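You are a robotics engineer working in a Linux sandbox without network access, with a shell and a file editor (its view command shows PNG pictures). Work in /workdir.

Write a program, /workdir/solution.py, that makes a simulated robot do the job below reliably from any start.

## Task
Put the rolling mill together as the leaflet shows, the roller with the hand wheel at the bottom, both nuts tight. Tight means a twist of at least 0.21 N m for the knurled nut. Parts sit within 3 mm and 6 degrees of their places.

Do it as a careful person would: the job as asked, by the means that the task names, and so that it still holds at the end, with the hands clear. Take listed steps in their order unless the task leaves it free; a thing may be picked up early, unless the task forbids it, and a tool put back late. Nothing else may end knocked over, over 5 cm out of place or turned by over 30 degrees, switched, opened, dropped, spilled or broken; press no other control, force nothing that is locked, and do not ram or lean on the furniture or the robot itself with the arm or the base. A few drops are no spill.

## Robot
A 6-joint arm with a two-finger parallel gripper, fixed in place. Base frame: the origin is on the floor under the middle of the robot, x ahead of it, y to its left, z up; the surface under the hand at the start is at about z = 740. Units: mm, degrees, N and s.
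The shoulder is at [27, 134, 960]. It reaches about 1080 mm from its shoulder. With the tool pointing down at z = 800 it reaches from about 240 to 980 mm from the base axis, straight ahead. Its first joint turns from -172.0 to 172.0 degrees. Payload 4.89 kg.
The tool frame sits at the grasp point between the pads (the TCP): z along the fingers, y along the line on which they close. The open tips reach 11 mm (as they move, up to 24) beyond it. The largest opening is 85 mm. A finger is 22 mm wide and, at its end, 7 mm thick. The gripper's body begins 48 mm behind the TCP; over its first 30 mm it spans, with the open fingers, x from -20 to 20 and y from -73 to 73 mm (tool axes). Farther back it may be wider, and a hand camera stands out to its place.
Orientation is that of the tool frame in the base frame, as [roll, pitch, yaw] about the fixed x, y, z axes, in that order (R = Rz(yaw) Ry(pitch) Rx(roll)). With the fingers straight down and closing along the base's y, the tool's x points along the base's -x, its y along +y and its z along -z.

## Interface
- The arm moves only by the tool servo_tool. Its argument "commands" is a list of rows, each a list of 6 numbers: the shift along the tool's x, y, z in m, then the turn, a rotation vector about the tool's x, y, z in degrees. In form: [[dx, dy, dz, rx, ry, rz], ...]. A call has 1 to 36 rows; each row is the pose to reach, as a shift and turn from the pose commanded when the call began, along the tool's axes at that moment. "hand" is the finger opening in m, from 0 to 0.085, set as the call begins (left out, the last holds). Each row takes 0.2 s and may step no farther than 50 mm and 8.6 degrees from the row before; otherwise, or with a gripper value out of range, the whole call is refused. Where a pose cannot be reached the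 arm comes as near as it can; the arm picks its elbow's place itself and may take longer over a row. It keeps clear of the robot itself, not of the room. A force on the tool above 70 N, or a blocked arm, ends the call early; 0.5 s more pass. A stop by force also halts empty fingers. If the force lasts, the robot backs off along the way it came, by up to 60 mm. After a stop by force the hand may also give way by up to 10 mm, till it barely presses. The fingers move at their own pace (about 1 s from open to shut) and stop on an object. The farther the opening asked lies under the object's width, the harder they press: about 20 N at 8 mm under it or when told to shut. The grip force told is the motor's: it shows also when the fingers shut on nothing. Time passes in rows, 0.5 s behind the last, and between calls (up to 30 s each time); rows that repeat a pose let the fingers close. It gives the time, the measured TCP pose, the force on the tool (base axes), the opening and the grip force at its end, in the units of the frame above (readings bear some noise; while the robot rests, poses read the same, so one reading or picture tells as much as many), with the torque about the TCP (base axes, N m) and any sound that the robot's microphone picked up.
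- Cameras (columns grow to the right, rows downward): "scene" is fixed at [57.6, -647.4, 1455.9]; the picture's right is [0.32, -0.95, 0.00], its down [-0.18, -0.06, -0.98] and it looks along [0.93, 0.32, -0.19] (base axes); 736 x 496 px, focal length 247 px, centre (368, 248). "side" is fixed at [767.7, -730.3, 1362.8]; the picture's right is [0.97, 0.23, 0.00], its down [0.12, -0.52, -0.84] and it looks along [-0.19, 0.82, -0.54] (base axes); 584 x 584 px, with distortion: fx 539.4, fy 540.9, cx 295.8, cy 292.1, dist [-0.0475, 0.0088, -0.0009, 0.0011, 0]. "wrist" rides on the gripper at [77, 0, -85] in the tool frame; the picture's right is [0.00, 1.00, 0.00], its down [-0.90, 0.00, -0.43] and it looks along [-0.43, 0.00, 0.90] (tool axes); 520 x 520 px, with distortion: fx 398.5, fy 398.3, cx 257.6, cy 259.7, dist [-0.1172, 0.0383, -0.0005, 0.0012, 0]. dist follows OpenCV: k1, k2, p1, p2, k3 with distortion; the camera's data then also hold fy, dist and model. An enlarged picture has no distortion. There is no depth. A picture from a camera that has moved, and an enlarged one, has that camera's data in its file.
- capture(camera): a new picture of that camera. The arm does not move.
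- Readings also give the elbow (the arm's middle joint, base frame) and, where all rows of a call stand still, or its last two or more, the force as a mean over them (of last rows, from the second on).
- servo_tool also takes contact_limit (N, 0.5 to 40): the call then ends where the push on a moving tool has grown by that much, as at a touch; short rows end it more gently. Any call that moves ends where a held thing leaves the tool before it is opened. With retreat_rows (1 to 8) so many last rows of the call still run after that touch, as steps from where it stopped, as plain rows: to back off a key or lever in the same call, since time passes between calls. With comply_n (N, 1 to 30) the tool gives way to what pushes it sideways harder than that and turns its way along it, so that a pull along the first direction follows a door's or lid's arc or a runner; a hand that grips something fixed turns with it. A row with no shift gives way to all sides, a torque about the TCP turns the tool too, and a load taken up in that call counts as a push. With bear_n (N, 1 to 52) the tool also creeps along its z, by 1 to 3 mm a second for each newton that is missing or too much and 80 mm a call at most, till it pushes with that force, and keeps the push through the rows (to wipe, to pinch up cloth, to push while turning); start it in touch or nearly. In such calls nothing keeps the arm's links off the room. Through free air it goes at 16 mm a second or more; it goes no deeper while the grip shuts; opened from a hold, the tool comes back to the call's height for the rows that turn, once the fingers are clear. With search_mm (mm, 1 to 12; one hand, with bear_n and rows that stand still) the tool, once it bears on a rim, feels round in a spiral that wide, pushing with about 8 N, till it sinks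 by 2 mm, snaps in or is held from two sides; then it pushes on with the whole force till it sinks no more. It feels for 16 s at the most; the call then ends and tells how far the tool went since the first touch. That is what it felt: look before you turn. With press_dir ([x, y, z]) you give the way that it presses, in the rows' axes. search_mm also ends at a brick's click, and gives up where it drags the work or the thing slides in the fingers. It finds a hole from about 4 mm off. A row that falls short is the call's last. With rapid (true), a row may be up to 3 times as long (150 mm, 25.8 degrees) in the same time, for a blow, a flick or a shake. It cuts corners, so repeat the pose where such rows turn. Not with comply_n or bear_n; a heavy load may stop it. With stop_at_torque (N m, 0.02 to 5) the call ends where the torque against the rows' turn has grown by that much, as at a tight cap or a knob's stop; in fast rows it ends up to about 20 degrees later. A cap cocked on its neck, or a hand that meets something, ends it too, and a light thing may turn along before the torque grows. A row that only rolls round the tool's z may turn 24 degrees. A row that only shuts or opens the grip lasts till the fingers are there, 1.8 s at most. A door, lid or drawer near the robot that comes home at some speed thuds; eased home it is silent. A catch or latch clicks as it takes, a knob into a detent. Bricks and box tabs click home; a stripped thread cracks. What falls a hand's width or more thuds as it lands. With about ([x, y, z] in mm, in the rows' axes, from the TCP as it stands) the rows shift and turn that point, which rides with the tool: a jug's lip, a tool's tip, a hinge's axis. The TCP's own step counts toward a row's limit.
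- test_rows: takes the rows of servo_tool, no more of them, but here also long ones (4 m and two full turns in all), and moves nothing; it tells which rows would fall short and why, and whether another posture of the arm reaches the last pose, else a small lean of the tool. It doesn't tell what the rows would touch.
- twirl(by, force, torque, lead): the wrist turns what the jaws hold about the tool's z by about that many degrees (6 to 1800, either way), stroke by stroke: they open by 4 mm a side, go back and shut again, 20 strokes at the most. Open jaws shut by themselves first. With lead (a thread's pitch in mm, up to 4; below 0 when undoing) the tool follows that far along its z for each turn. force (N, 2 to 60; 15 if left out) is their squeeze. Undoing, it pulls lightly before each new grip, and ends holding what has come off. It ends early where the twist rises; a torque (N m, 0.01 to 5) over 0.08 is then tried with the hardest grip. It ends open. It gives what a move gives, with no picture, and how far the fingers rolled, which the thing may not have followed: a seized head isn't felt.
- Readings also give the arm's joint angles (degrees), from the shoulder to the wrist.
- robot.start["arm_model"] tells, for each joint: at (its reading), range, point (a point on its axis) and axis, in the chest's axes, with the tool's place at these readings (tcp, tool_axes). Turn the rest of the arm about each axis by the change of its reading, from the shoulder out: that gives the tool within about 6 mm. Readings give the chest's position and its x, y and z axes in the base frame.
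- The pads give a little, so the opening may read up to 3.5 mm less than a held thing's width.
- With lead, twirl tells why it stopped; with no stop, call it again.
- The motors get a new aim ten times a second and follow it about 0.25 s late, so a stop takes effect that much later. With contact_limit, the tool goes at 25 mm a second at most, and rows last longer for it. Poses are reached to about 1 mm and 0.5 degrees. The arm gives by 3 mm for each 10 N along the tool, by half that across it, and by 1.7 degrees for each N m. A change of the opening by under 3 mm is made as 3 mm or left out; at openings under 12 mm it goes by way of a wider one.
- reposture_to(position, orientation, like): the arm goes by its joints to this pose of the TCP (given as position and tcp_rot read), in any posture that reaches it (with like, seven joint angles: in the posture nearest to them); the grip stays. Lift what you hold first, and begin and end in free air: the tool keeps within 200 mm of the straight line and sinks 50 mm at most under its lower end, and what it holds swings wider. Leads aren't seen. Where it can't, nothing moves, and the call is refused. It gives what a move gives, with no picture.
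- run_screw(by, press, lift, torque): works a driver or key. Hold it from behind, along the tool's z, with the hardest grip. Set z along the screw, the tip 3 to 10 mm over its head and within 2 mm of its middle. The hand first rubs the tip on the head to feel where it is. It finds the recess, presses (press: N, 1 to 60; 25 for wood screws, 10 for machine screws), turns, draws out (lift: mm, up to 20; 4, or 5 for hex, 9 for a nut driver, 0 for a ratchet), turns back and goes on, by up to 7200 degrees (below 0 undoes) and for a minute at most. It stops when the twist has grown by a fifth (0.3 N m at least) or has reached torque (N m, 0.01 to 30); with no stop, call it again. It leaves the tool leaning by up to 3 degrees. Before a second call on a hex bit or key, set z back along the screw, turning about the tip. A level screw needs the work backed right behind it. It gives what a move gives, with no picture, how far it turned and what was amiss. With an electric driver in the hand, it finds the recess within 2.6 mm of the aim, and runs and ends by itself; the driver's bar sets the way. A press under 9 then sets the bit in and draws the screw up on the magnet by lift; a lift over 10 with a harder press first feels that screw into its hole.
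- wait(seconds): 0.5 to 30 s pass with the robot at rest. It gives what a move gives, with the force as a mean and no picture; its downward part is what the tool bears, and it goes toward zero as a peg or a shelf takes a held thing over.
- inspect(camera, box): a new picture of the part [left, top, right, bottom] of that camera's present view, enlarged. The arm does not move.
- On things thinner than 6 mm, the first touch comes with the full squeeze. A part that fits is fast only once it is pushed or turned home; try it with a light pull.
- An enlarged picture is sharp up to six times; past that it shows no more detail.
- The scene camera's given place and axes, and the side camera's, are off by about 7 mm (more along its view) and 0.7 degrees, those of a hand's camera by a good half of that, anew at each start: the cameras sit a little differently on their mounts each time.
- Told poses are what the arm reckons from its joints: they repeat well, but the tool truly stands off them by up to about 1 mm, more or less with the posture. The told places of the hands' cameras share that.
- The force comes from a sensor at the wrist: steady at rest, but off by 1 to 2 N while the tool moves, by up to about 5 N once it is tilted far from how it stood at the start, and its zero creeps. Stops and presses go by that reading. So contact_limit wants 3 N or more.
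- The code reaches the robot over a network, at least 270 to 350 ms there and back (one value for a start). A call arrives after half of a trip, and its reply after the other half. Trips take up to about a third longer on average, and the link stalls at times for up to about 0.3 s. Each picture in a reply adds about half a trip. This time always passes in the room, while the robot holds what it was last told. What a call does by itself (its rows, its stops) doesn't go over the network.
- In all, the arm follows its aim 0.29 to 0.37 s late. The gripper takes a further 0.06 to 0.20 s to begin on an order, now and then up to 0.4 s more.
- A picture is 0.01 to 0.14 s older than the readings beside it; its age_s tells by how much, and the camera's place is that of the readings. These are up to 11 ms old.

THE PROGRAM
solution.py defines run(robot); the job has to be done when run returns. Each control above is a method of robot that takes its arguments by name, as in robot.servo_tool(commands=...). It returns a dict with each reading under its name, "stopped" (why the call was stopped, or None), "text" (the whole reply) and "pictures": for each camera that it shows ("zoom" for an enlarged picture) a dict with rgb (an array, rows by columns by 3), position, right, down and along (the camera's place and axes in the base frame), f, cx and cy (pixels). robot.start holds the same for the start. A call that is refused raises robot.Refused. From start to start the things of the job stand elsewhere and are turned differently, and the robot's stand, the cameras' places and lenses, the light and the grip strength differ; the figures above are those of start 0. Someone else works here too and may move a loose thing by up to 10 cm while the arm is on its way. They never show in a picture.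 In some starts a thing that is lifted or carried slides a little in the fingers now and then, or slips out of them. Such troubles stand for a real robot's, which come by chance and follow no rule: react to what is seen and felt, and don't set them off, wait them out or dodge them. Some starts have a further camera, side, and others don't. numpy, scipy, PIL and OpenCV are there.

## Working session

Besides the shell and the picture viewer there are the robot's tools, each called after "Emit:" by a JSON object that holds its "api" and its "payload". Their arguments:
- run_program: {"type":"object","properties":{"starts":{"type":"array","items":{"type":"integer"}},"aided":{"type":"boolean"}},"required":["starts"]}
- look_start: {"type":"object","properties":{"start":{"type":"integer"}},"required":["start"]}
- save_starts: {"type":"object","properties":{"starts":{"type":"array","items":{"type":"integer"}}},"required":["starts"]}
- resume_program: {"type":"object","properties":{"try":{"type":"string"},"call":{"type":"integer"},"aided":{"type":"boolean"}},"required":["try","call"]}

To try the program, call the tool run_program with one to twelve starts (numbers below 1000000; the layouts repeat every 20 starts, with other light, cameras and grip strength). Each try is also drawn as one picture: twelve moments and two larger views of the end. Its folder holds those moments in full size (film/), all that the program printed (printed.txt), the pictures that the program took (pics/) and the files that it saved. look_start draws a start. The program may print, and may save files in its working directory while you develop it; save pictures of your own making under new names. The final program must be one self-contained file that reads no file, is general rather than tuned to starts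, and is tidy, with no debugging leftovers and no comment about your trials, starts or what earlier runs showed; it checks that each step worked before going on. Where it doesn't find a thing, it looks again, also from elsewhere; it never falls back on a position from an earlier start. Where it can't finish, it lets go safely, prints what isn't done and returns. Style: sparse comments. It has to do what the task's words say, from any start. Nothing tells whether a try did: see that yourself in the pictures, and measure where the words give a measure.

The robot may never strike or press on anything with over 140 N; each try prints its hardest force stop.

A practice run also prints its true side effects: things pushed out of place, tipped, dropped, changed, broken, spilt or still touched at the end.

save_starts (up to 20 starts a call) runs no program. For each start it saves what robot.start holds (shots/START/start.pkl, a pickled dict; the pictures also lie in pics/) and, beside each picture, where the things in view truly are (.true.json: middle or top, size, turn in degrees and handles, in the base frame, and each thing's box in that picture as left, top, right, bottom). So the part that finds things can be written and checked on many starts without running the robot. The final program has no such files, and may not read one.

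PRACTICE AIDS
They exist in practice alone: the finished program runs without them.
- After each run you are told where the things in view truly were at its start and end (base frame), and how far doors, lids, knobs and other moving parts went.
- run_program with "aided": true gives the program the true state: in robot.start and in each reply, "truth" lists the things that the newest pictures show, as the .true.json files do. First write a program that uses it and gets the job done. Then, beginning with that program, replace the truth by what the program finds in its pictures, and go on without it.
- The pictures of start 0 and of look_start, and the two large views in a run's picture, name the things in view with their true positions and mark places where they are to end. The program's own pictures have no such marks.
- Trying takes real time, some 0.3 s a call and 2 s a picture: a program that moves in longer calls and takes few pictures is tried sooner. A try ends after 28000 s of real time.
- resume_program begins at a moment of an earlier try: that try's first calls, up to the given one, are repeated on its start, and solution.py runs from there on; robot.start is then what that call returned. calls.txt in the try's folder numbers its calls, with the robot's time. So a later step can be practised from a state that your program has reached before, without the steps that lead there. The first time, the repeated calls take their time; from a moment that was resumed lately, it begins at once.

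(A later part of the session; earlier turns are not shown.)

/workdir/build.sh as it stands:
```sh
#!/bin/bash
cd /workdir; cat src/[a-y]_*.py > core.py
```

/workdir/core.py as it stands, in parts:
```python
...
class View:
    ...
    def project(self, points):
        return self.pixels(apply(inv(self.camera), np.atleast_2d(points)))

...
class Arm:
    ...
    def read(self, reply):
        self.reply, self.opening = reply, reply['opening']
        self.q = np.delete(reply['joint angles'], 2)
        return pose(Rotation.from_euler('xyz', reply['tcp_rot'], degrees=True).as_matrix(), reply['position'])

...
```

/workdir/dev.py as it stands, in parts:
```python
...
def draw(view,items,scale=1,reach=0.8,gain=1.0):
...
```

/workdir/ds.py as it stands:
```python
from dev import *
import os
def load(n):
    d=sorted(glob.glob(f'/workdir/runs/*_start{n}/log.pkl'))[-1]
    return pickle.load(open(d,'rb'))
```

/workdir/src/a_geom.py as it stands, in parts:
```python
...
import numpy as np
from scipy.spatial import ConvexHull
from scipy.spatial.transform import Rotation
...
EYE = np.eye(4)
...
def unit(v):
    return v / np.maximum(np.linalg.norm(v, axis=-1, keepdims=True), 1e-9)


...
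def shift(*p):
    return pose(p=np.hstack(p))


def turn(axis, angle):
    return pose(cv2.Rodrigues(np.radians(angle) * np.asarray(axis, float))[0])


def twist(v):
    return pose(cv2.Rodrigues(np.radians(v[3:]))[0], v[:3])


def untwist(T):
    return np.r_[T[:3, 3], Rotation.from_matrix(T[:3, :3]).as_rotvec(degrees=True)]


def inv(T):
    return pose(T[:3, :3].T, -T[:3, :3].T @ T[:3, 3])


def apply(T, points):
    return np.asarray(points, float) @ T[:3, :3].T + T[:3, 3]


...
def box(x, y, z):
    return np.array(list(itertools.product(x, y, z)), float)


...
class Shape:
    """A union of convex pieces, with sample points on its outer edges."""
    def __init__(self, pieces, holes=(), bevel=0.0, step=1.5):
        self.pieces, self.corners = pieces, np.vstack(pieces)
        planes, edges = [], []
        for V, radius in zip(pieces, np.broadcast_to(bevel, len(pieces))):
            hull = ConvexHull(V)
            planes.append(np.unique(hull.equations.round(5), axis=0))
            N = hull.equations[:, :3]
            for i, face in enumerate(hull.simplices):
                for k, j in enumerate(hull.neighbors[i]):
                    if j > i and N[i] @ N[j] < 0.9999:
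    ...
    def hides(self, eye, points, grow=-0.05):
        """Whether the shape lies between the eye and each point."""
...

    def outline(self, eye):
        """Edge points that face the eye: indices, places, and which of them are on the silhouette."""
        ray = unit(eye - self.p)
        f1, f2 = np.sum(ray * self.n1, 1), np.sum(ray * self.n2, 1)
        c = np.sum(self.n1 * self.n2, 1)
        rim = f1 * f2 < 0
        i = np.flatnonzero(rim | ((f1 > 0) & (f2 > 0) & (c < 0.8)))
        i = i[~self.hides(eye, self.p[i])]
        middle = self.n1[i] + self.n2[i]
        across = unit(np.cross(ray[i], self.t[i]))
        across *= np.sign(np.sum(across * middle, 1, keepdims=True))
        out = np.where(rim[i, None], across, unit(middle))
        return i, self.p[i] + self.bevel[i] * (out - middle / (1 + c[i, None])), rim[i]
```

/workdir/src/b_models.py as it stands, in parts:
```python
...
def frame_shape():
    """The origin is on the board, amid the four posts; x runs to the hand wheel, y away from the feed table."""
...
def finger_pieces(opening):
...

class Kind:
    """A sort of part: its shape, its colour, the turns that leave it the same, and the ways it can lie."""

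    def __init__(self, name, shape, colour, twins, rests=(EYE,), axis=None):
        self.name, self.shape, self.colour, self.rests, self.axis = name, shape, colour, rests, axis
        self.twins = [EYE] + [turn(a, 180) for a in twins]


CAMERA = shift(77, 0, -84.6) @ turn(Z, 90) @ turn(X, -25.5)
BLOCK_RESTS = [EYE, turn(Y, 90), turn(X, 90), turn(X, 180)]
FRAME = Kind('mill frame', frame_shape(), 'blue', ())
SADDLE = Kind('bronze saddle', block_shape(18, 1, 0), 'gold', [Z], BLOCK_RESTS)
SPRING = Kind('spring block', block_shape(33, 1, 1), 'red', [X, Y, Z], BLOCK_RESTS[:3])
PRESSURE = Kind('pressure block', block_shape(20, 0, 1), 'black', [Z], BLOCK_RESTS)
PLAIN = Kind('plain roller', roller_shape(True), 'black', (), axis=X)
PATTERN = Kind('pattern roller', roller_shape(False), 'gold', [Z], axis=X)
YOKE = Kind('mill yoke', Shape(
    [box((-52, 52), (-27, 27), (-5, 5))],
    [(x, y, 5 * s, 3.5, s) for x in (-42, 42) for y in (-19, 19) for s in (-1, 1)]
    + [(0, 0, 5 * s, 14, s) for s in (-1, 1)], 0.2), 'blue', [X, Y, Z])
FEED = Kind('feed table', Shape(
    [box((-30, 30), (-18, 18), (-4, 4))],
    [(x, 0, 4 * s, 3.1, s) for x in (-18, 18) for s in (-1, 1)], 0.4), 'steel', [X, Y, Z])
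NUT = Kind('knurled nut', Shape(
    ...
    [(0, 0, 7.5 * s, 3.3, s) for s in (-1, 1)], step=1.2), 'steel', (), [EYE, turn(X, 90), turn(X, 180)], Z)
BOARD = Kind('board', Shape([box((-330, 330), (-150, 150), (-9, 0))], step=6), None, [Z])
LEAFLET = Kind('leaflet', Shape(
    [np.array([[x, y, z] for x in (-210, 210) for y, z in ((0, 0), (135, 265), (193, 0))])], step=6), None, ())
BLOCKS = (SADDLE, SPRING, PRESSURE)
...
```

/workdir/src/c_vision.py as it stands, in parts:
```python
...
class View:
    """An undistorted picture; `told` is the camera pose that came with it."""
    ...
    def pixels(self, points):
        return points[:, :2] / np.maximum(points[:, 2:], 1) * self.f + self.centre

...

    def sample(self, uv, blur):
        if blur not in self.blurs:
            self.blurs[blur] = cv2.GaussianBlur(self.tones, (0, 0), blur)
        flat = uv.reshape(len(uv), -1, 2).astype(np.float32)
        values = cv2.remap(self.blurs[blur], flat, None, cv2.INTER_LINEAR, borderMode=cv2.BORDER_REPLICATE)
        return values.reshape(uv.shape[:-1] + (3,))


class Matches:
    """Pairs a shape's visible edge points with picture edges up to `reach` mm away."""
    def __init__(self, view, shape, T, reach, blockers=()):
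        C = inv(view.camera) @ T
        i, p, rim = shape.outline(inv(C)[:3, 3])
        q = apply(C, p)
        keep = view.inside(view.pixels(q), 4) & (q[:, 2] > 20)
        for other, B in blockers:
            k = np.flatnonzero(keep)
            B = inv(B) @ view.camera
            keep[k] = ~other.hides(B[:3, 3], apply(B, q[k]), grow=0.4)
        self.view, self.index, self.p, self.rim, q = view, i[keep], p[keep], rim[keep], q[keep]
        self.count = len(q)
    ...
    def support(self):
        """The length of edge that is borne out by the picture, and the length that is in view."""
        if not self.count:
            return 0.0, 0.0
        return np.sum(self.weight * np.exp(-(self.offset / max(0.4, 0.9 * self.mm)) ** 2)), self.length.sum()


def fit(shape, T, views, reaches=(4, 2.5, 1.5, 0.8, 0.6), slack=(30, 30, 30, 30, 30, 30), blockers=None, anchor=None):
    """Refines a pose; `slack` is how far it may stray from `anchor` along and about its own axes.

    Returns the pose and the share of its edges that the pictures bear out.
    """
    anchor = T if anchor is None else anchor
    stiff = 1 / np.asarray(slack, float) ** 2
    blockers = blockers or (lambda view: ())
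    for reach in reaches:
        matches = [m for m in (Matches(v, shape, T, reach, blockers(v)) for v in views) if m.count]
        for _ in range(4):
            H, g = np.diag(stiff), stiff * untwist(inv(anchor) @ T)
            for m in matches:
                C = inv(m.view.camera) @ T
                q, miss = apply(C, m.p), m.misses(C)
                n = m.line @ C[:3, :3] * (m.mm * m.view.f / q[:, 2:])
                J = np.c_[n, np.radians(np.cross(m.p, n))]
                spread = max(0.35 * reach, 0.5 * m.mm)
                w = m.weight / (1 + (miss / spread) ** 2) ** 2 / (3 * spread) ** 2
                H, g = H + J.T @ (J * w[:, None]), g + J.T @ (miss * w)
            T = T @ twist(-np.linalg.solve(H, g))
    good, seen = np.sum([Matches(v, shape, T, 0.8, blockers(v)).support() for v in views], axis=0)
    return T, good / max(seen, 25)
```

View /workdir/tmp/m.png

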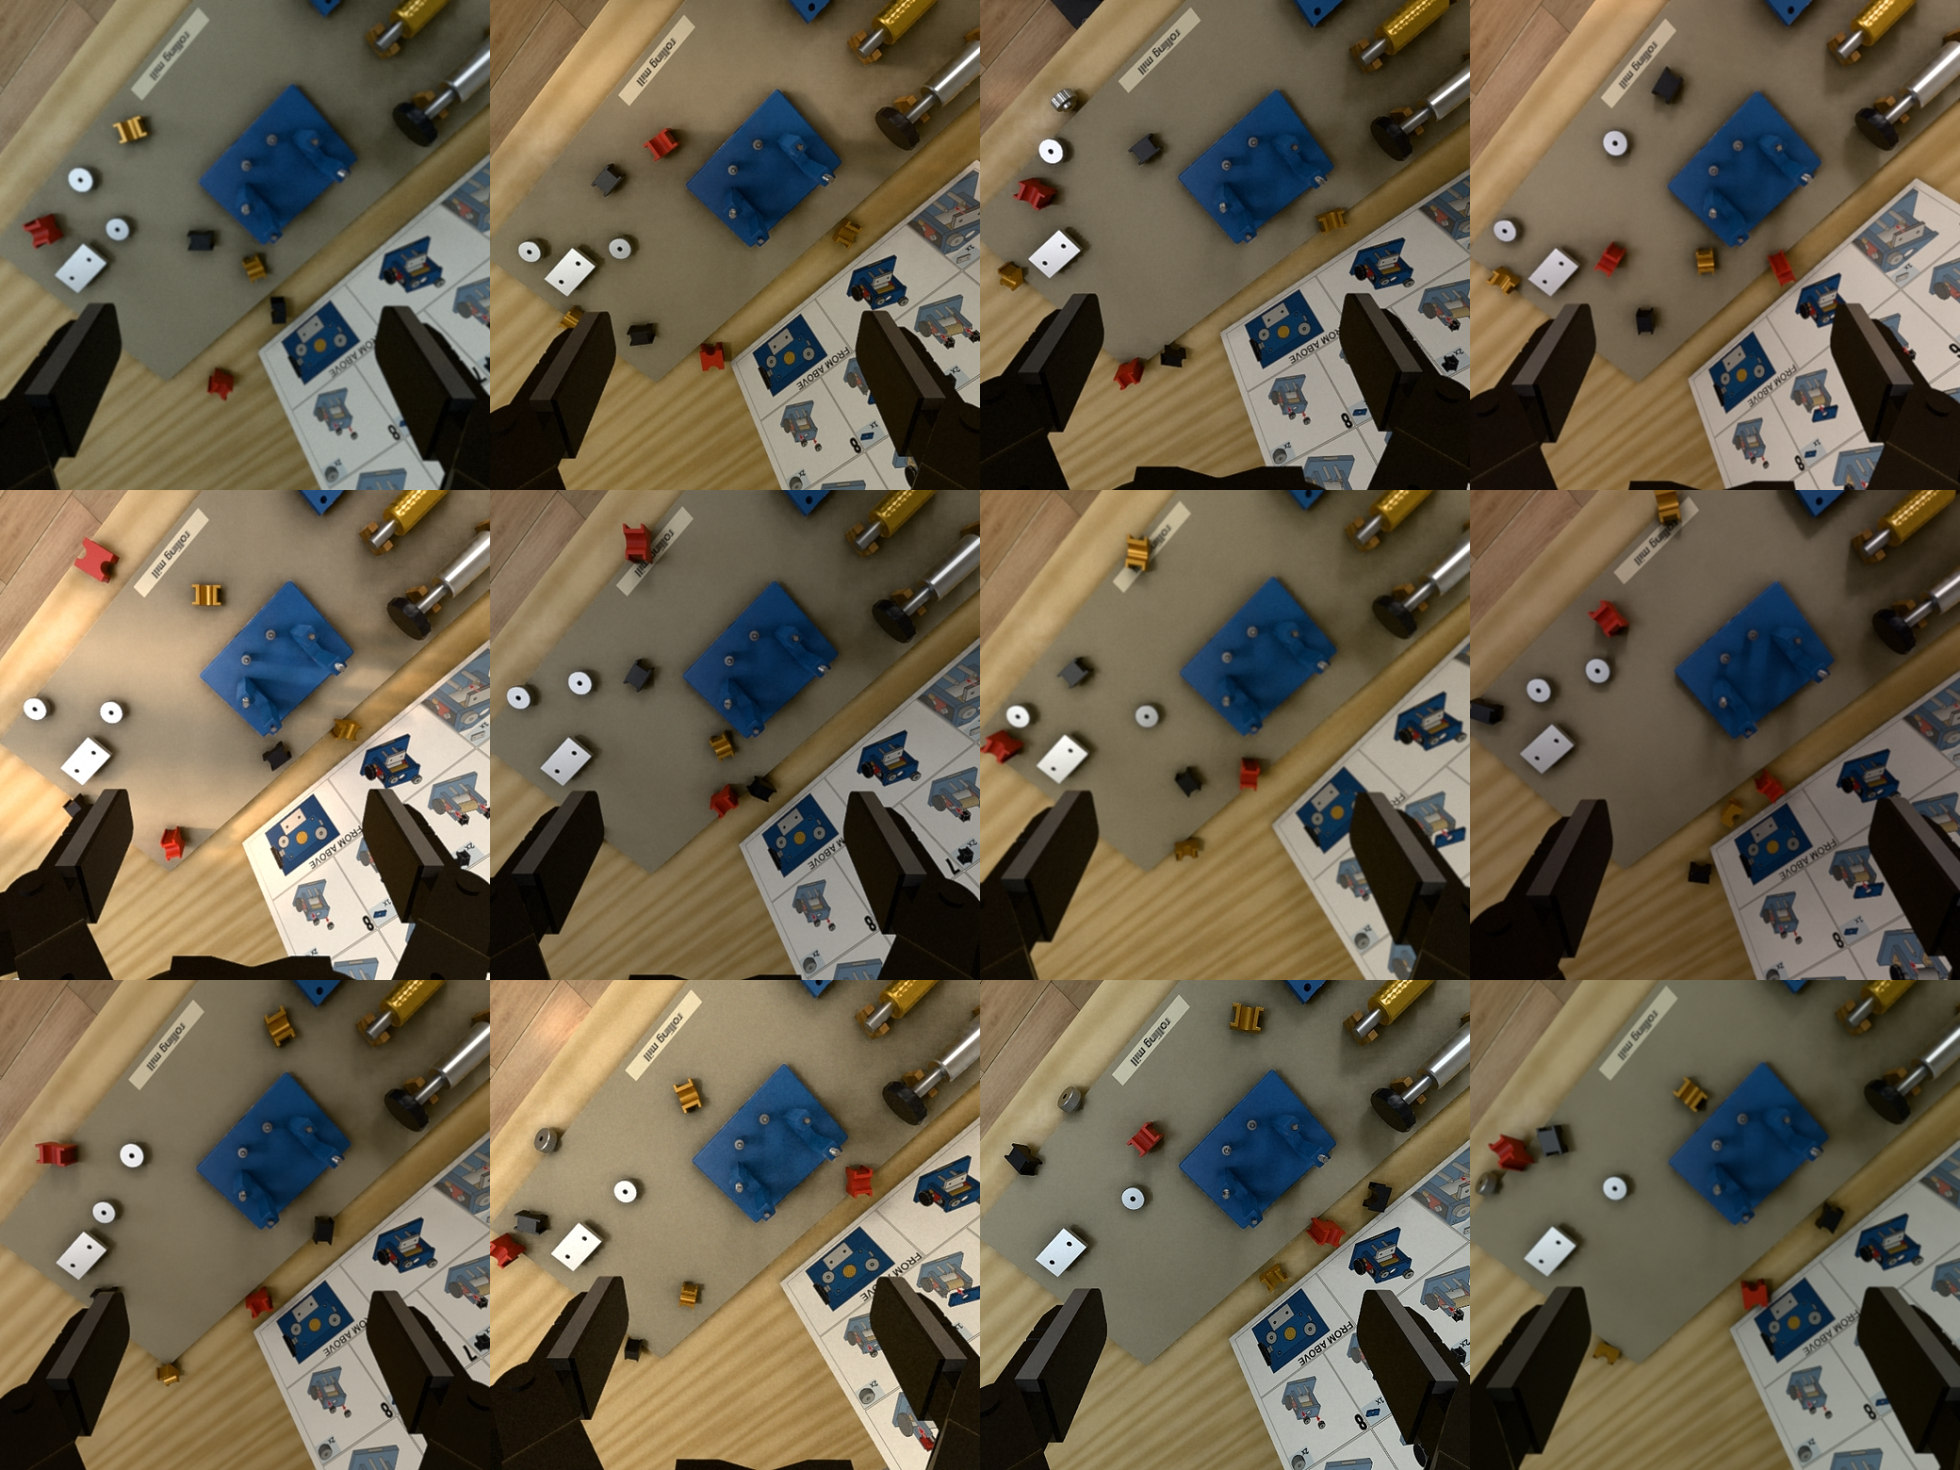

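```bash
cd /workdir && export OMP_NUM_THREADS=1 OPENBLAS_NUM_THREADS=1; python3 - <<'E'
s=open('src/b_models.py').read()
a=s.index('class Kind'); b=s.index('CAMERA =')
s=s[:a]+'''class Kind:
    """A sort of part: its shape and colour, its half turns and round axis, and the ways it can lie."""

    def __init__(self, name, shape, colour=None, flips=(), rests=(EYE,), axis=None):
        self.name, self.shape, self.colour, self.rests, self.axis = name, shape, colour, rests, axis
        self.flips = [EYE] + [turn(a, 180) for a in flips]
        spins = [EYE] if axis is None else [turn(axis, a) for a in range(0, 360, 15)]
        self.twins = np.array([flip @ spin for flip in self.flips for spin in spins])

    def nearest(self, T, other):
        """Of the poses that look the same as T, the one that is turned most like the other."""
        T = min(T @ self.twins, key=lambda S: -np.sum(S[:3, :3] * other[:3, :3]))
        if self.axis is not None:
            M = T[:3, :3].T @ other[:3, :3]
            sine = self.axis @ (M - M.T)[[2, 0, 1], [1, 2, 0]]
            T = T @ turn(self.axis, np.degrees(np.arctan2(sine, np.trace(M) - self.axis @ M @ self.axis)))
        return T

    def gap(self, A, B):
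        return gap(self.nearest(A, B), B)


'''+s[b:]
s=s.replace("frame_shape(), 'blue', ())","frame_shape(), 'blue')").replace("'black', (), axis=X)","'black', axis=X)").replace("step=6), None, [Z])","step=6))").replace("step=6), None, ())","step=6))")
open('src/b_models.py','w').write(s)
s=open('src/c_vision.py').read()
s=s.replace('''    def sample(self, uv, blur):
        if blur not in self.blurs:
            self.blurs[blur] = cv2.GaussianBlur(self.tones, (0, 0), blur)
        flat = uv.reshape(len(uv), -1, 2).astype(np.float32)
        values = cv2.remap(self.blurs[blur], flat''','''    def scale(self, point):
        """The size of a pixel at a point."""
        return apply(inv(self.camera), point)[2] / self.f

    def blurred(self, blur):
        if blur not in self.blurs:
            self.blurs[blur] = cv2.GaussianBlur(self.tones, (0, 0), blur)
        return self.blurs[blur]

    def sample(self, uv, blur):
        flat = uv.reshape(len(uv), -1, 2).astype(np.float32)
        values = cv2.remap(self.blurred(blur), flat''')
open('src/c_vision.py','w').write(s)
E
cat > src/d_search.py <<'E'


# ---------------------------------------------------------------- searching pictures

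def edge_maps(view, reach):
    """For twelve directions: how well an edge that runs that way is matched within `reach` pixels."""
    blur = float(np.clip(np.round(reach / 2) / 2, 0.8, 2.5))
    gx, gy = (cv2.Sobel(view.blurred(blur), cv2.CV_32F, *d) * blur / 3 for d in ((1, 0), (0, 1)))
    a, b, c = np.sum(gx * gx, 2), np.sum(gx * gy, 2), np.sum(gy * gy, 2)
    strength, across = np.clip((np.sqrt(a + c) - 0.06) / 0.2, 0, 1), np.arctan2(2 * b, a - c)
    disc = cv2.getStructuringElement(cv2.MORPH_ELLIPSE, (2 * max(1, round(0.6 * reach)) + 1,) * 2)
    maps = [cv2.dilate(strength * np.maximum(-np.cos(across - np.float32(k * np.pi / 6)), 0) ** 3, disc)
            for k in range(12)]
    maps = np.array([cv2.GaussianBlur(m, (0, 0), 0.5 * reach) for m in maps]) - 0.4
    maps[:, [0, -1]] = maps[:, :, [0, -1]] = -0.05
    return maps


def grid(half, step):
    s = np.arange(-np.ceil(half / step), np.ceil(half / step) + 1) * step
    return box(s, s, [0])


def search(kind, view, families, offsets, reach, keep, maps=None):
    """Tries all poses at all offsets and returns the best distinct ones.

    The poses of a family show the camera the same side of the shape.
    """
    shape, to_camera = kind.shape, inv(view.camera)
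    if maps is None:
        maps = edge_maps(view, reach / view.scale(families[0][0][:3, 3]))
    moves = (offsets @ to_camera[:3, :3].T).astype(np.float32)
    (width, height), found = view.size, []
    for poses in families:
        C = to_camera @ np.array(poses)
        eye = inv(C[0])[:3, 3]
        i, p, rim = shape.outline(eye, 200)
        weight = np.linalg.norm(np.cross(shape.t[i], unit(eye - p)), axis=1) * np.where(rim, 1, 0.5) * shape.span[i]
        q, t = C[:, :3, :3] @ p.T + C[:, :3, 3:], C[:, :3, :3] @ shape.t[i].T
        runs = np.arctan2(t[:, 1] - t[:, 2] * q[:, 1] / q[:, 2], t[:, 0] - t[:, 2] * q[:, 0] / q[:, 2])
        layer = (np.round(runs * 12 / np.pi).astype(np.int32) % 12 * height)[:, None]
        x, y, z = (q[:, None, k].astype(np.float32) + moves[:, k, None] for k in range(3))
        z = np.float32(view.f) / np.maximum(z, 1)
        u = np.clip(x * z + np.float32(view.centre[0] + 0.5), 0, width - 1).astype(np.int32)
        v = np.clip(y * z + np.float32(view.centre[1] + 0.5), 0, height - 1).astype(np.int32)
        scores = maps.ravel()[(layer + v) * width + u] @ weight.astype(np.float32)
        found += [(s.max(), T, offsets[s.argmax()]) for s, T in zip(scores, poses)]
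    best = []
    for _, T, offset in sorted(found, key=lambda f: -f[0])[:12 * keep]:
        T = shift(offset) @ T
        if len(best) < keep and all(np.any(np.greater(kind.gap(T, B), (2 * reach, 100 * reach / shape.radius)))
                                    for B in best):
            best.append(T)
    return best


def lying_poses(rests, at, step):
    return [[shift(at) @ turn(Z, yaw) @ rest] for rest in rests for yaw in np.arange(0, 360, step)]
E
python3 - <<'E'
s=open('/workdir/src/a_geom.py').read()
s=s.replace('''    def outline(self, eye):
        """Edge points that face the eye: indices, places, and which of them are on the silhouette."""''','''    def outline(self, eye, most=600):
        """Edge points that face the eye: indices, places, which are on the silhouette, and their spacing."""''')
s=s.replace('''        i = i[~self.hides(eye, self.p[i])]
''','''        stride = 1 + len(i) // most
        i = i[::stride][~self.hides(eye, self.p[i[::stride]])]
''').replace("middle / (1 + c[i, None])), rim[i]","middle / (1 + c[i, None])), rim[i], stride * self.step")
s=s.replace("self.pieces, self.corners = pieces, np.vstack(pieces)","self.pieces, self.corners, self.step = pieces, np.vstack(pieces), step")
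open('/workdir/src/a_geom.py','w').write(s)
s=open('/workdir/src/c_vision.py').read()
s=s.replace("i, p, rim = shape.outline(inv(C)[:3, 3])","i, p, rim, self.spacing = shape.outline(inv(C)[:3, 3])")
s=s.replace('''        return np.sum(self.weight * np.exp(-(self.offset / max(0.4, 0.9 * self.mm)) ** 2)), self.length.sum()''','''        good = self.weight * np.exp(-(self.offset / max(0.4, 0.9 * self.mm)) ** 2)
        return good.sum() * self.spacing, self.length.sum() * self.spacing''')
s=s.replace("good / max(seen, 25)","good / max(seen, 30)")
open('/workdir/src/c_vision.py','w').write(s)
s=open('/workdir/src/d_search.py').read()
s=s.replace("i, p, rim = shape.outline(eye, 200)","i, p, rim, spacing = shape.outline(eye, 150)").replace("shape.span[i]","spacing")
open('/workdir/src/d_search.py','w').write(s)
E
./build.sh; cat > t1.py <<'E'
from ds import *
ims=[]
rng=np.random.default_rng(0)
for n in range(100,113):
    L=load(n); F=L['F']
    vs={t:[View(v['pic']) for v in L['views'] if v['tag']==t] for t in('find','findzoom','cal','survey')}
    v=vs['find'][0]; t=time.time()
    at=F[:3,3]+np.r_[rng.uniform(-25,25,2),0]
    hy=search(FRAME,v,lying_poses([EYE],at,5),grid(45,4),6,4); t1=time.time()
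    r=[fit(FRAME.shape,T,[v],(8,5,3,2),(30,30,6,1,1,30)) for T in hy]
    print(n,round(t1-t,2),round(time.time()-t1,2),[(np.round(gap(T,F),1).tolist(),round(s,2)) for T,s in r])
E
python3 t1.py
```

```text
100 0.19 0.08 [([7.2, 0.8], np.float64(0.72)), ([7.2, 0.8], np.float64(0.72)), ([7.2, 0.7], np.float64(0.72)), ([21.3, 179.4], np.float64(0.49))]
101 0.17 0.08 [([1.6, 0.4], np.float64(0.8)), ([1.6, 0.4], np.float64(0.8)), ([1.6, 0.4], np.float64(0.8)), ([1.3, 6.4], np.float64(0.3))]
102 0.17 0.07 [([6.1, 0.3], np.float64(0.77)), ([6.1, 0.3], np.float64(0.77)), ([6.2, 0.3], np.float64(0.77)), ([20.6, 179.9], np.float64(0.37))]
103 0.17 0.08 [([4.0, 0.4], np.float64(0.76)), ([4.0, 0.4], np.float64(0.76)), ([3.9, 0.4], np.float64(0.76)), ([20.0, 179.8], np.float64(0.51))]
104 0.16 0.08 [([7.6, 0.3], np.float64(0.8)), ([7.6, 0.3], np.float64(0.8)), ([7.5, 0.3], np.float64(0.8)), ([17.0, 179.8], np.float64(0.52))]
105 0.16 0.08 [([4.0, 0.3], np.float64(0.78)), ([4.0, 0.3], np.float64(0.78)), ([4.0, 0.3], np.float64(0.78)), ([21.9, 179.8], np.float64(0.52))]
106 0.16 0.08 [([4.7, 0.5], np.float64(0.75)), ([4.7, 0.5], np.float64(0.75)), ([4.7, 0.5], np.float64(0.75)), ([20.9, 179.6], np.float64(0.51))]
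107 0.16 0.07 [([10.7, 0.4], np.float64(0.72)), ([10.7, 0.4], np.float64(0.72)), ([10.7, 0.4], np.float64(0.72)), ([25.5, 179.7], np.float64(0.44))]
108 0.16 0.08 [([3.8, 0.5], np.float64(0.77)), ([3.8, 0.5], np.float64(0.77)), ([3.8, 0.5], np.float64(0.77)), ([18.0, 179.7], np.float64(0.51))]
109 0.17 0.07 [([6.7, 0.2], np.float64(0.81)), ([6.7, 0.2], np.float64(0.81)), ([6.7, 0.3], np.float64(0.81)), ([19.0, 179.9], np.float64(0.55))]
110 0.17 0.09 [([4.7, 0.5], np.float64(0.84)), ([4.7, 0.5], np.float64(0.84)), ([4.9, 0.6], np.float64(0.83)), ([17.9, 179.8], np.float64(0.54))]
111 0.15 0.07 [([11.0, 0.1], np.float64(0.77)), ([11.0, 0.1], np.float64(0.77)), ([11.0, 0.1], np.float64(0.77)), ([25.0, 179.9], np.float64(0.48))]
112 0.18 0.09 [([12.9, 0.4], np.float64(0.69)), ([12.9, 0.4], np.float64(0.69)), ([12.9, 0.4], np.float64(0.69)), ([12.6, 179.5], np.float64(0.36))]
```

```bash
cd /workdir && export OMP_NUM_THREADS=1 OPENBLAS_NUM_THREADS=1; cat >> src/c_vision.py <<'E'


def calibrate(matches, T):
    """The hand camera's error of mounting, and a shape's pose, from its edges in several pictures."""
    def misses(x):
        jolts = x[12:].reshape(-1, 3)
        edges = [m.misses(inv(shift(jolt) @ m.view.told @ twist(x[:6])) @ T @ twist(x[6:12]))
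                 * np.sqrt(m.weight) * (np.abs(m.offset) < 1.5 * m.mm) / m.mm for m, jolt in zip(matches, jolts)]
        return np.hstack(edges + [x[:6] / [5, 5, 5, 0.6, 0.6, 0.6], x[9:11] / 0.1, x[12:] / 0.2])

    x = least_squares(misses, np.zeros(12 + 3 * len(matches))).x
    return twist(x[:6]), T @ twist(x[6:12])
E
sed -i 's/^from scipy.spatial import ConvexHull/from scipy.optimize import least_squares\nfrom scipy.spatial import ConvexHull/' src/a_geom.py
./build.sh; cat > t1.py <<'E'
from ds import *
ims=[]; out={}
for n in range(100,113):
    L=load(n); F=L['F']
    vs={t:[View(v['pic']) for v in L['views'] if v['tag']==t] for t in('find','findzoom','cal','survey')}
    ms=[]; t=time.time(); sup=[]
    for v in vs['findzoom']+vs['cal']:
        hy=search(FRAME,v,[[F@turn(Z,a)] for a in(-2,0,2)],grid(20,2),4,2)
        T,s=max([fit(FRAME.shape,T,[v],(6,4,2.5,1.5,1,.8),(30,30,30,3,3,30)) for T in hy],key=lambda r:r[1])
        ms.append(Matches(v,FRAME.shape,T,0.8)); sup.append(round(s,2))
    M,T=calibrate(ms,F)
    for v in sum(vs.values(),[]): v.camera=v.told@M
    T2,s=fit(FRAME.shape,T,vs['cal'],(1,.8))
    S=Shape(finger_pieces(85.2)[::2],step=1)
    tool=vs['find'][0].told@inv(CAMERA)
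    G,sf=fit(S,tool,vs['find'],(2,1.5,1,.6,.5,.4),(5,5,5,.2,.2,.2))
    print(n,round(time.time()-t,1),np.array(sup),'M',untwist(M),'dF',untwist(inv(F)@T),round(s,2),'fing',untwist(inv(tool)@G)[:3],round(sf,2))
    out[n]=(M,T)
pickle.dump(out,open('tmp/cal.pkl','wb'))
E
python3 t1.py
```

```text
100 0.8 [0.7  0.57 0.51 0.58] M [ 0.14  2.31  4.6  -0.03 -0.37 -0.34] dF [-1.    0.52  0.33 -0.17  0.15 -0.29] 0.53 fing [-0.16  1.16 -1.29] 0.76
101 0.6 [0.8  0.71 0.63 0.69] M [-1.33 -2.02 -1.19 -0.14  0.24  0.14] dF [-0.22 -0.46 -0.32 -0.1   0.01  0.14] 0.65 fing [ 0.24 -0.01 -0.65] 0.81
102 0.6 [0.74 0.72 0.61 0.68] M [ 1.2   4.76 -4.87 -0.09 -0.08  0.14] dF [-1.08 -0.63  0.98 -0.13  0.13  0.02] 0.66 fing [-0.28  0.21 -1.16] 0.57
103 0.7 [0.74 0.64 0.61 0.62] M [ 0.    0.58 -4.65  0.2  -0.07  0.13] dF [ 0.18 -1.55 -0.89 -0.1   0.02  0.07] 0.61 fing [ 0.52 -0.42 -0.83] 0.74
104 0.7 [0.78 0.71 0.58 0.68] M [-0.37  3.48 -8.23  0.31 -0.24  0.29] dF [-1.02  1.49  1.49 -0.01  0.23 -0.17] 0.62 fing [-0.58  0.44 -0.57] 0.61
105 0.6 [0.77 0.68 0.63 0.72] M [ 3.47  3.26 -2.25  0.28  0.12 -0.01] dF [ 0.51  1.69  1.33 -0.07  0.06 -0.05] 0.6 fing [-0.58  0.3  -1.63] 0.76
106 0.6 [0.7  0.59 0.52 0.53] M [ 1.05  5.26  1.39  0.24 -0.48 -0.03] dF [ 0.35  0.42  2.05 -0.24  0.02 -0.49] 0.53 fing [-0.76  0.1   0.24] 0.43
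107 0.6 [0.68 0.66 0.5  0.6 ] M [-8.66  2.21  4.78 -0.01 -0.08  0.4 ] dF [-0.26  0.07  1.14 -0.2   0.02 -0.01] 0.59 fing [-0.62 -0.03 -0.61] 0.57
108 0.6 [0.78 0.7  0.62 0.71] M [-1.16 -2.67 -2.42  0.   -0.03  0.45] dF [ 0.54 -0.68 -1.69 -0.05 -0.05 -0.  ] 0.64 fing [0.42 0.04 0.06] 0.79
109 0.6 [0.79 0.72 0.64 0.72] M [-5.27  3.55 -0.59  0.09 -0.16 -0.  ] dF [-0.15 -0.66 -0.22 -0.03  0.08  0.02] 0.69 fing [ 0.11 -0.09 -0.71] 0.87
110 0.6 [0.85 0.75 0.69 0.74] M [-3.13  2.15  2.38  0.66  0.03 -0.27] dF [-0.34 -1.08  0.8  -0.16  0.09  0.07] 0.72 fing [-0.36 -0.02 -1.92] 0.86
111 0.5 [0.76 0.62 0.51 0.56] M [-3.24  3.72  9.5   0.17 -0.04  0.31] dF [ 0.45 -1.08  1.02 -0.18  0.17 -0.39] 0.55 fing [-0.54 -0.16 -0.23] 0.46
112 0.7 [0.68 0.58 0.5  0.5 ] M [ -1.27  -2.38 -12.75   0.11  -0.34   0.05] dF [-0.09 -0.28 -0.79 -0.04  0.05 -0.36] 0.51 fing [ 1.66  0.53 -2.85] 0.64
```

```bash
cd /workdir && export OMP_NUM_THREADS=1 OPENBLAS_NUM_THREADS=1; cat > t2.py <<'E'
from ds import *
cal=pickle.load(open('tmp/cal.pkl','rb')); ims=[]
S=Shape(finger_pieces(85.2),step=1)
for n in range(100,113):
    L=load(n); M,T=cal[n]; res=[]
    vs=[View(v['pic'],M) for v in L['views'] if v['tag'] in('find','survey')]
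    for v in vs:
        tool=v.told@inv(CAMERA)
        G,sf=fit(S,tool,[v],(3,2,1.5,1,.6,.5,.4),(5,5,5,.1,.1,.1)); res.append(np.r_[untwist(inv(tool)@G)[:3],sf])
    print(n,L['views'][0]['opening'],np.hstack(res))
    if n in(104,110,112): ims.append(draw(v,[(S,G)],3,gain=1.8)[850:])
cv2.imwrite('tmp/m.png',np.vstack(ims))
E
python3 t2.py
```

```text
100 85.0 [-0.37  1.29 -1.34  0.65 -0.12  1.13 -1.34  0.66 -0.19  1.1  -1.37  0.63 -0.32  1.23 -1.34  0.68]
101 85.3 [ 0.17 -0.01 -0.64  0.77  0.19 -0.02 -0.62  0.77  0.17 -0.04 -0.66  0.79  0.19 -0.04 -0.65  0.82]
102 85.3 [-0.37  0.23 -2.33  0.72 -0.36  0.21 -2.34  0.73 -0.39  0.22 -2.33  0.77 -0.38  0.22 -2.33  0.79]
103 85.1 [ 0.46 -0.42 -0.83  0.69  0.48 -0.41 -0.82  0.73  0.43 -0.44 -0.87  0.67  0.49 -0.41 -0.87  0.67]
104 85.2 [-0.63  0.48 -2.24  0.73 -0.64  0.49 -2.23  0.74 -0.64  0.46 -2.17  0.73 -0.66  0.49 -2.3   0.76]
105 85.3 [-0.64  0.29 -1.63  0.74 -0.66  0.3  -1.66  0.77 -0.65  0.3  -1.7   0.75 -0.66  0.29 -1.69  0.8 ]
106 85.2 [-0.77  0.13 -0.54  0.4  -0.76  0.15  0.44  0.44 -0.77  0.12  0.25  0.4  -0.81  0.16 -0.19  0.45]
107 85.2 [-0.64 -0.04 -1.65  0.55 -0.61 -0.04 -2.7   0.77 -0.66 -0.02 -0.94  0.53 -0.69  0.01 -2.85  0.74]
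108 85.3 [0.36 0.04 0.08 0.75 0.36 0.07 0.11 0.73 0.37 0.03 0.11 0.74 0.38 0.05 0.07 0.76]
109 85.2 [ 0.06 -0.09 -0.73  0.82  0.08 -0.06 -0.72  0.81  0.06 -0.09 -0.74  0.84  0.05 -0.09 -0.76  0.85]
110 85.2 [-0.35 -0.02 -1.92  0.84 -0.35 -0.02 -1.92  0.84 -0.37 -0.03 -1.93  0.83 -0.33 -0.02 -1.94  0.85]
111 85.2 [-0.57 -0.1  -2.34  0.66 -0.63 -0.07 -2.3   0.73 -0.54 -0.06 -2.37  0.66 -0.63 -0.06 -2.33  0.74]
112 85.2 [ 1.64  0.54 -2.89  0.56  1.65  0.58 -2.77  0.58  1.65  0.55 -2.83  0.55  1.44  0.67 -2.79  0.63]
```

View /workdir/tmp/m.png

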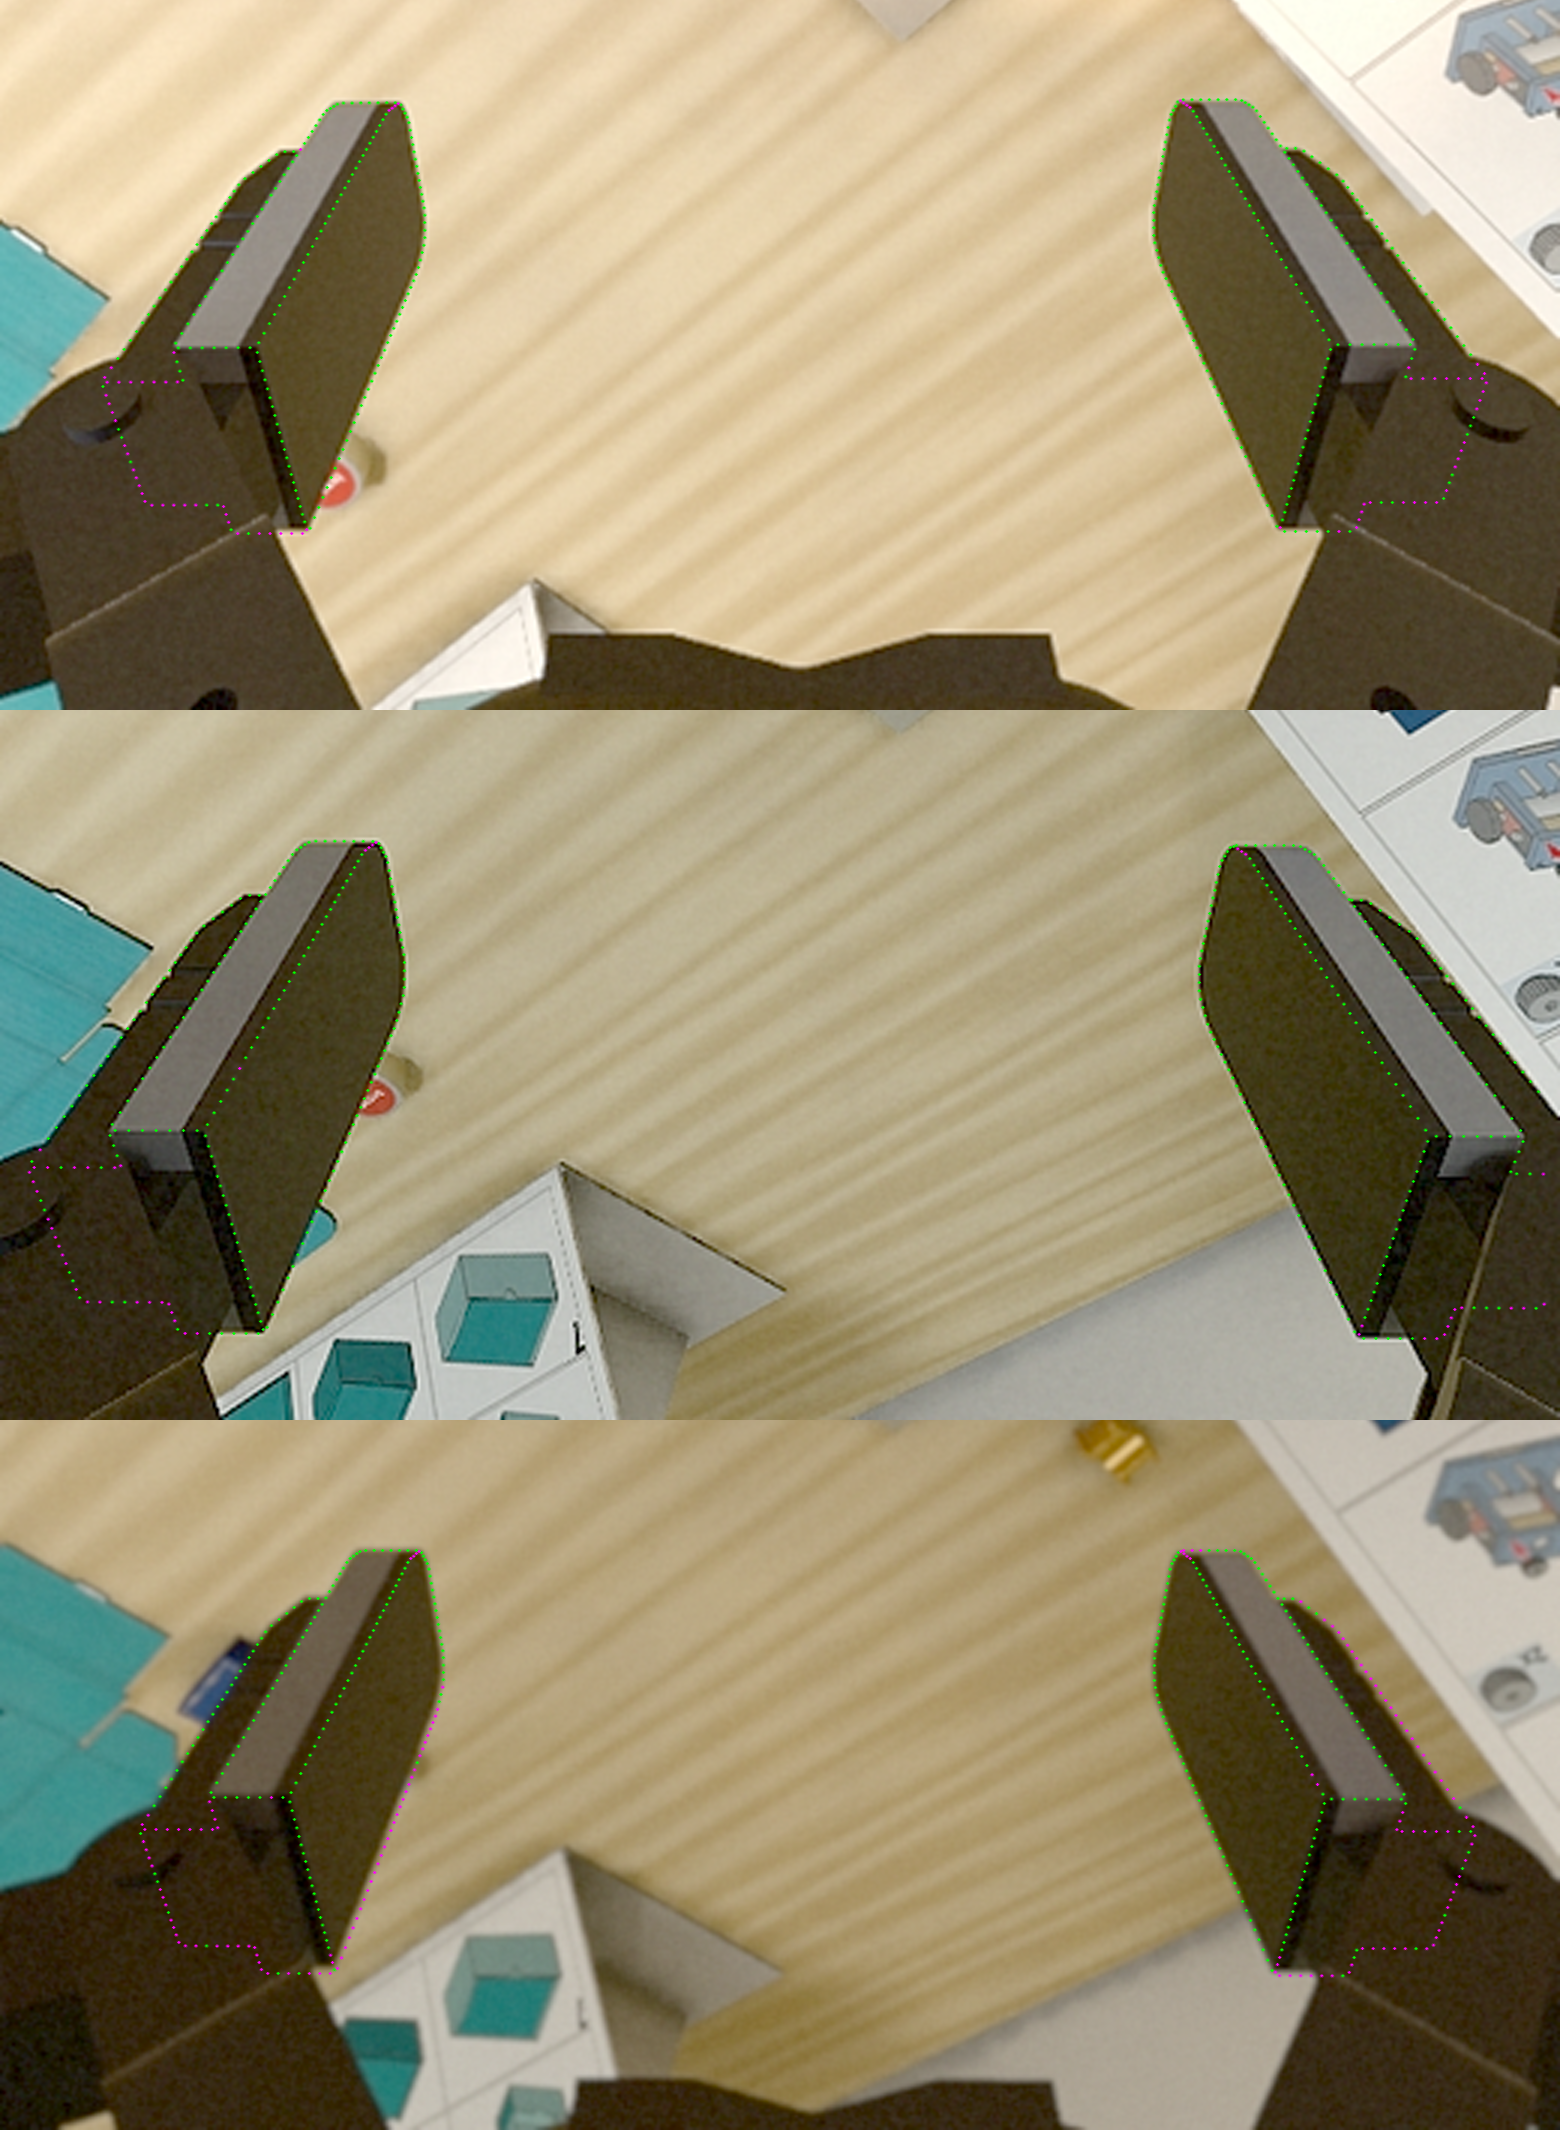

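```bash
cd /workdir && export OMP_NUM_THREADS=1 OPENBLAS_NUM_THREADS=1; cat > t2.py <<'E'
from ds import *
cal=pickle.load(open('tmp/cal.pkl','rb')); ims=[]
S=Shape(finger_pieces(85.2),step=1)
for n in (101,110,106,112,111,100):
    L=load(n); M,T=cal[n]
    v=[View(v['pic'],M) for v in L['views'] if v['tag'] in('survey')][-1]
    tool=v.told@inv(CAMERA)
    G,sf=fit(S,tool,[v],(3,2,1.5,1,.6,.5,.4),(5,5,5,.1,.1,.1))
    a,b=v.project(apply(G,[[-11,42.6,-20],[-11,42.6,2]])); d=unit(b-a); nrm=d[::-1]*[-1,1]
    s=np.arange(-7,7.1,1); g=(a+(b-a)*np.linspace(0,1,30)[:,None])[:,None]+s[:,None]*nrm
    pr=cv2.remap(v.rgb[:,:,1].astype(np.float32),g.astype(np.float32),None,cv2.INTER_CUBIC).mean(0)
    print(n,pr.round(0)); print('   ',np.diff(pr).round(0))
E
python3 t2.py
```

```text
101 [ 96.  96.  96.  97.  96.  95. 104.  76.  20.  17.  21.  20.  19.  19.  19.]
    [  0.   0.   0.  -0.  -1.   9. -28. -55.  -3.   3.  -1.  -1.  -0.   0.]
110 [101. 100. 101. 100. 101.  98. 117.  70.   1.  18.  17.  17.  17.  17.  17.]
    [ -1.   1.  -0.   0.  -2.  19. -47. -69.  17.  -1.  -0.   0.  -0.  -0.]
106 [103. 103. 103. 103. 104. 105.  93.  60.  26.  16.  17.  17.  17.  17.  17.]
    [  0.  -0.  -0.   1.   1. -12. -33. -34. -10.   1.   0.  -0.   0.  -0.]
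112 [88. 88. 88. 88. 89. 88. 76. 47. 22. 16. 17. 17. 17. 16. 16.]
    [ -1.  -0.  -0.   1.  -0. -12. -29. -25.  -6.   1.   0.  -0.  -1.   0.]
111 [100. 100. 100. 100. 101. 103.  90.  51.  18.  14.  15.  15.  14.  14.  14.]
    [ -0.  -0.   0.   1.   2. -13. -39. -33.  -4.   1.  -0.  -0.  -0.  -0.]
100 [104. 104. 104. 104. 105. 104.  89.  55.  24.  17.  18.  18.  18.  18.  17.]
    [ -0.   0.  -0.   1.  -1. -15. -34. -31.  -7.   1.   0.  -0.  -0.  -0.]
```

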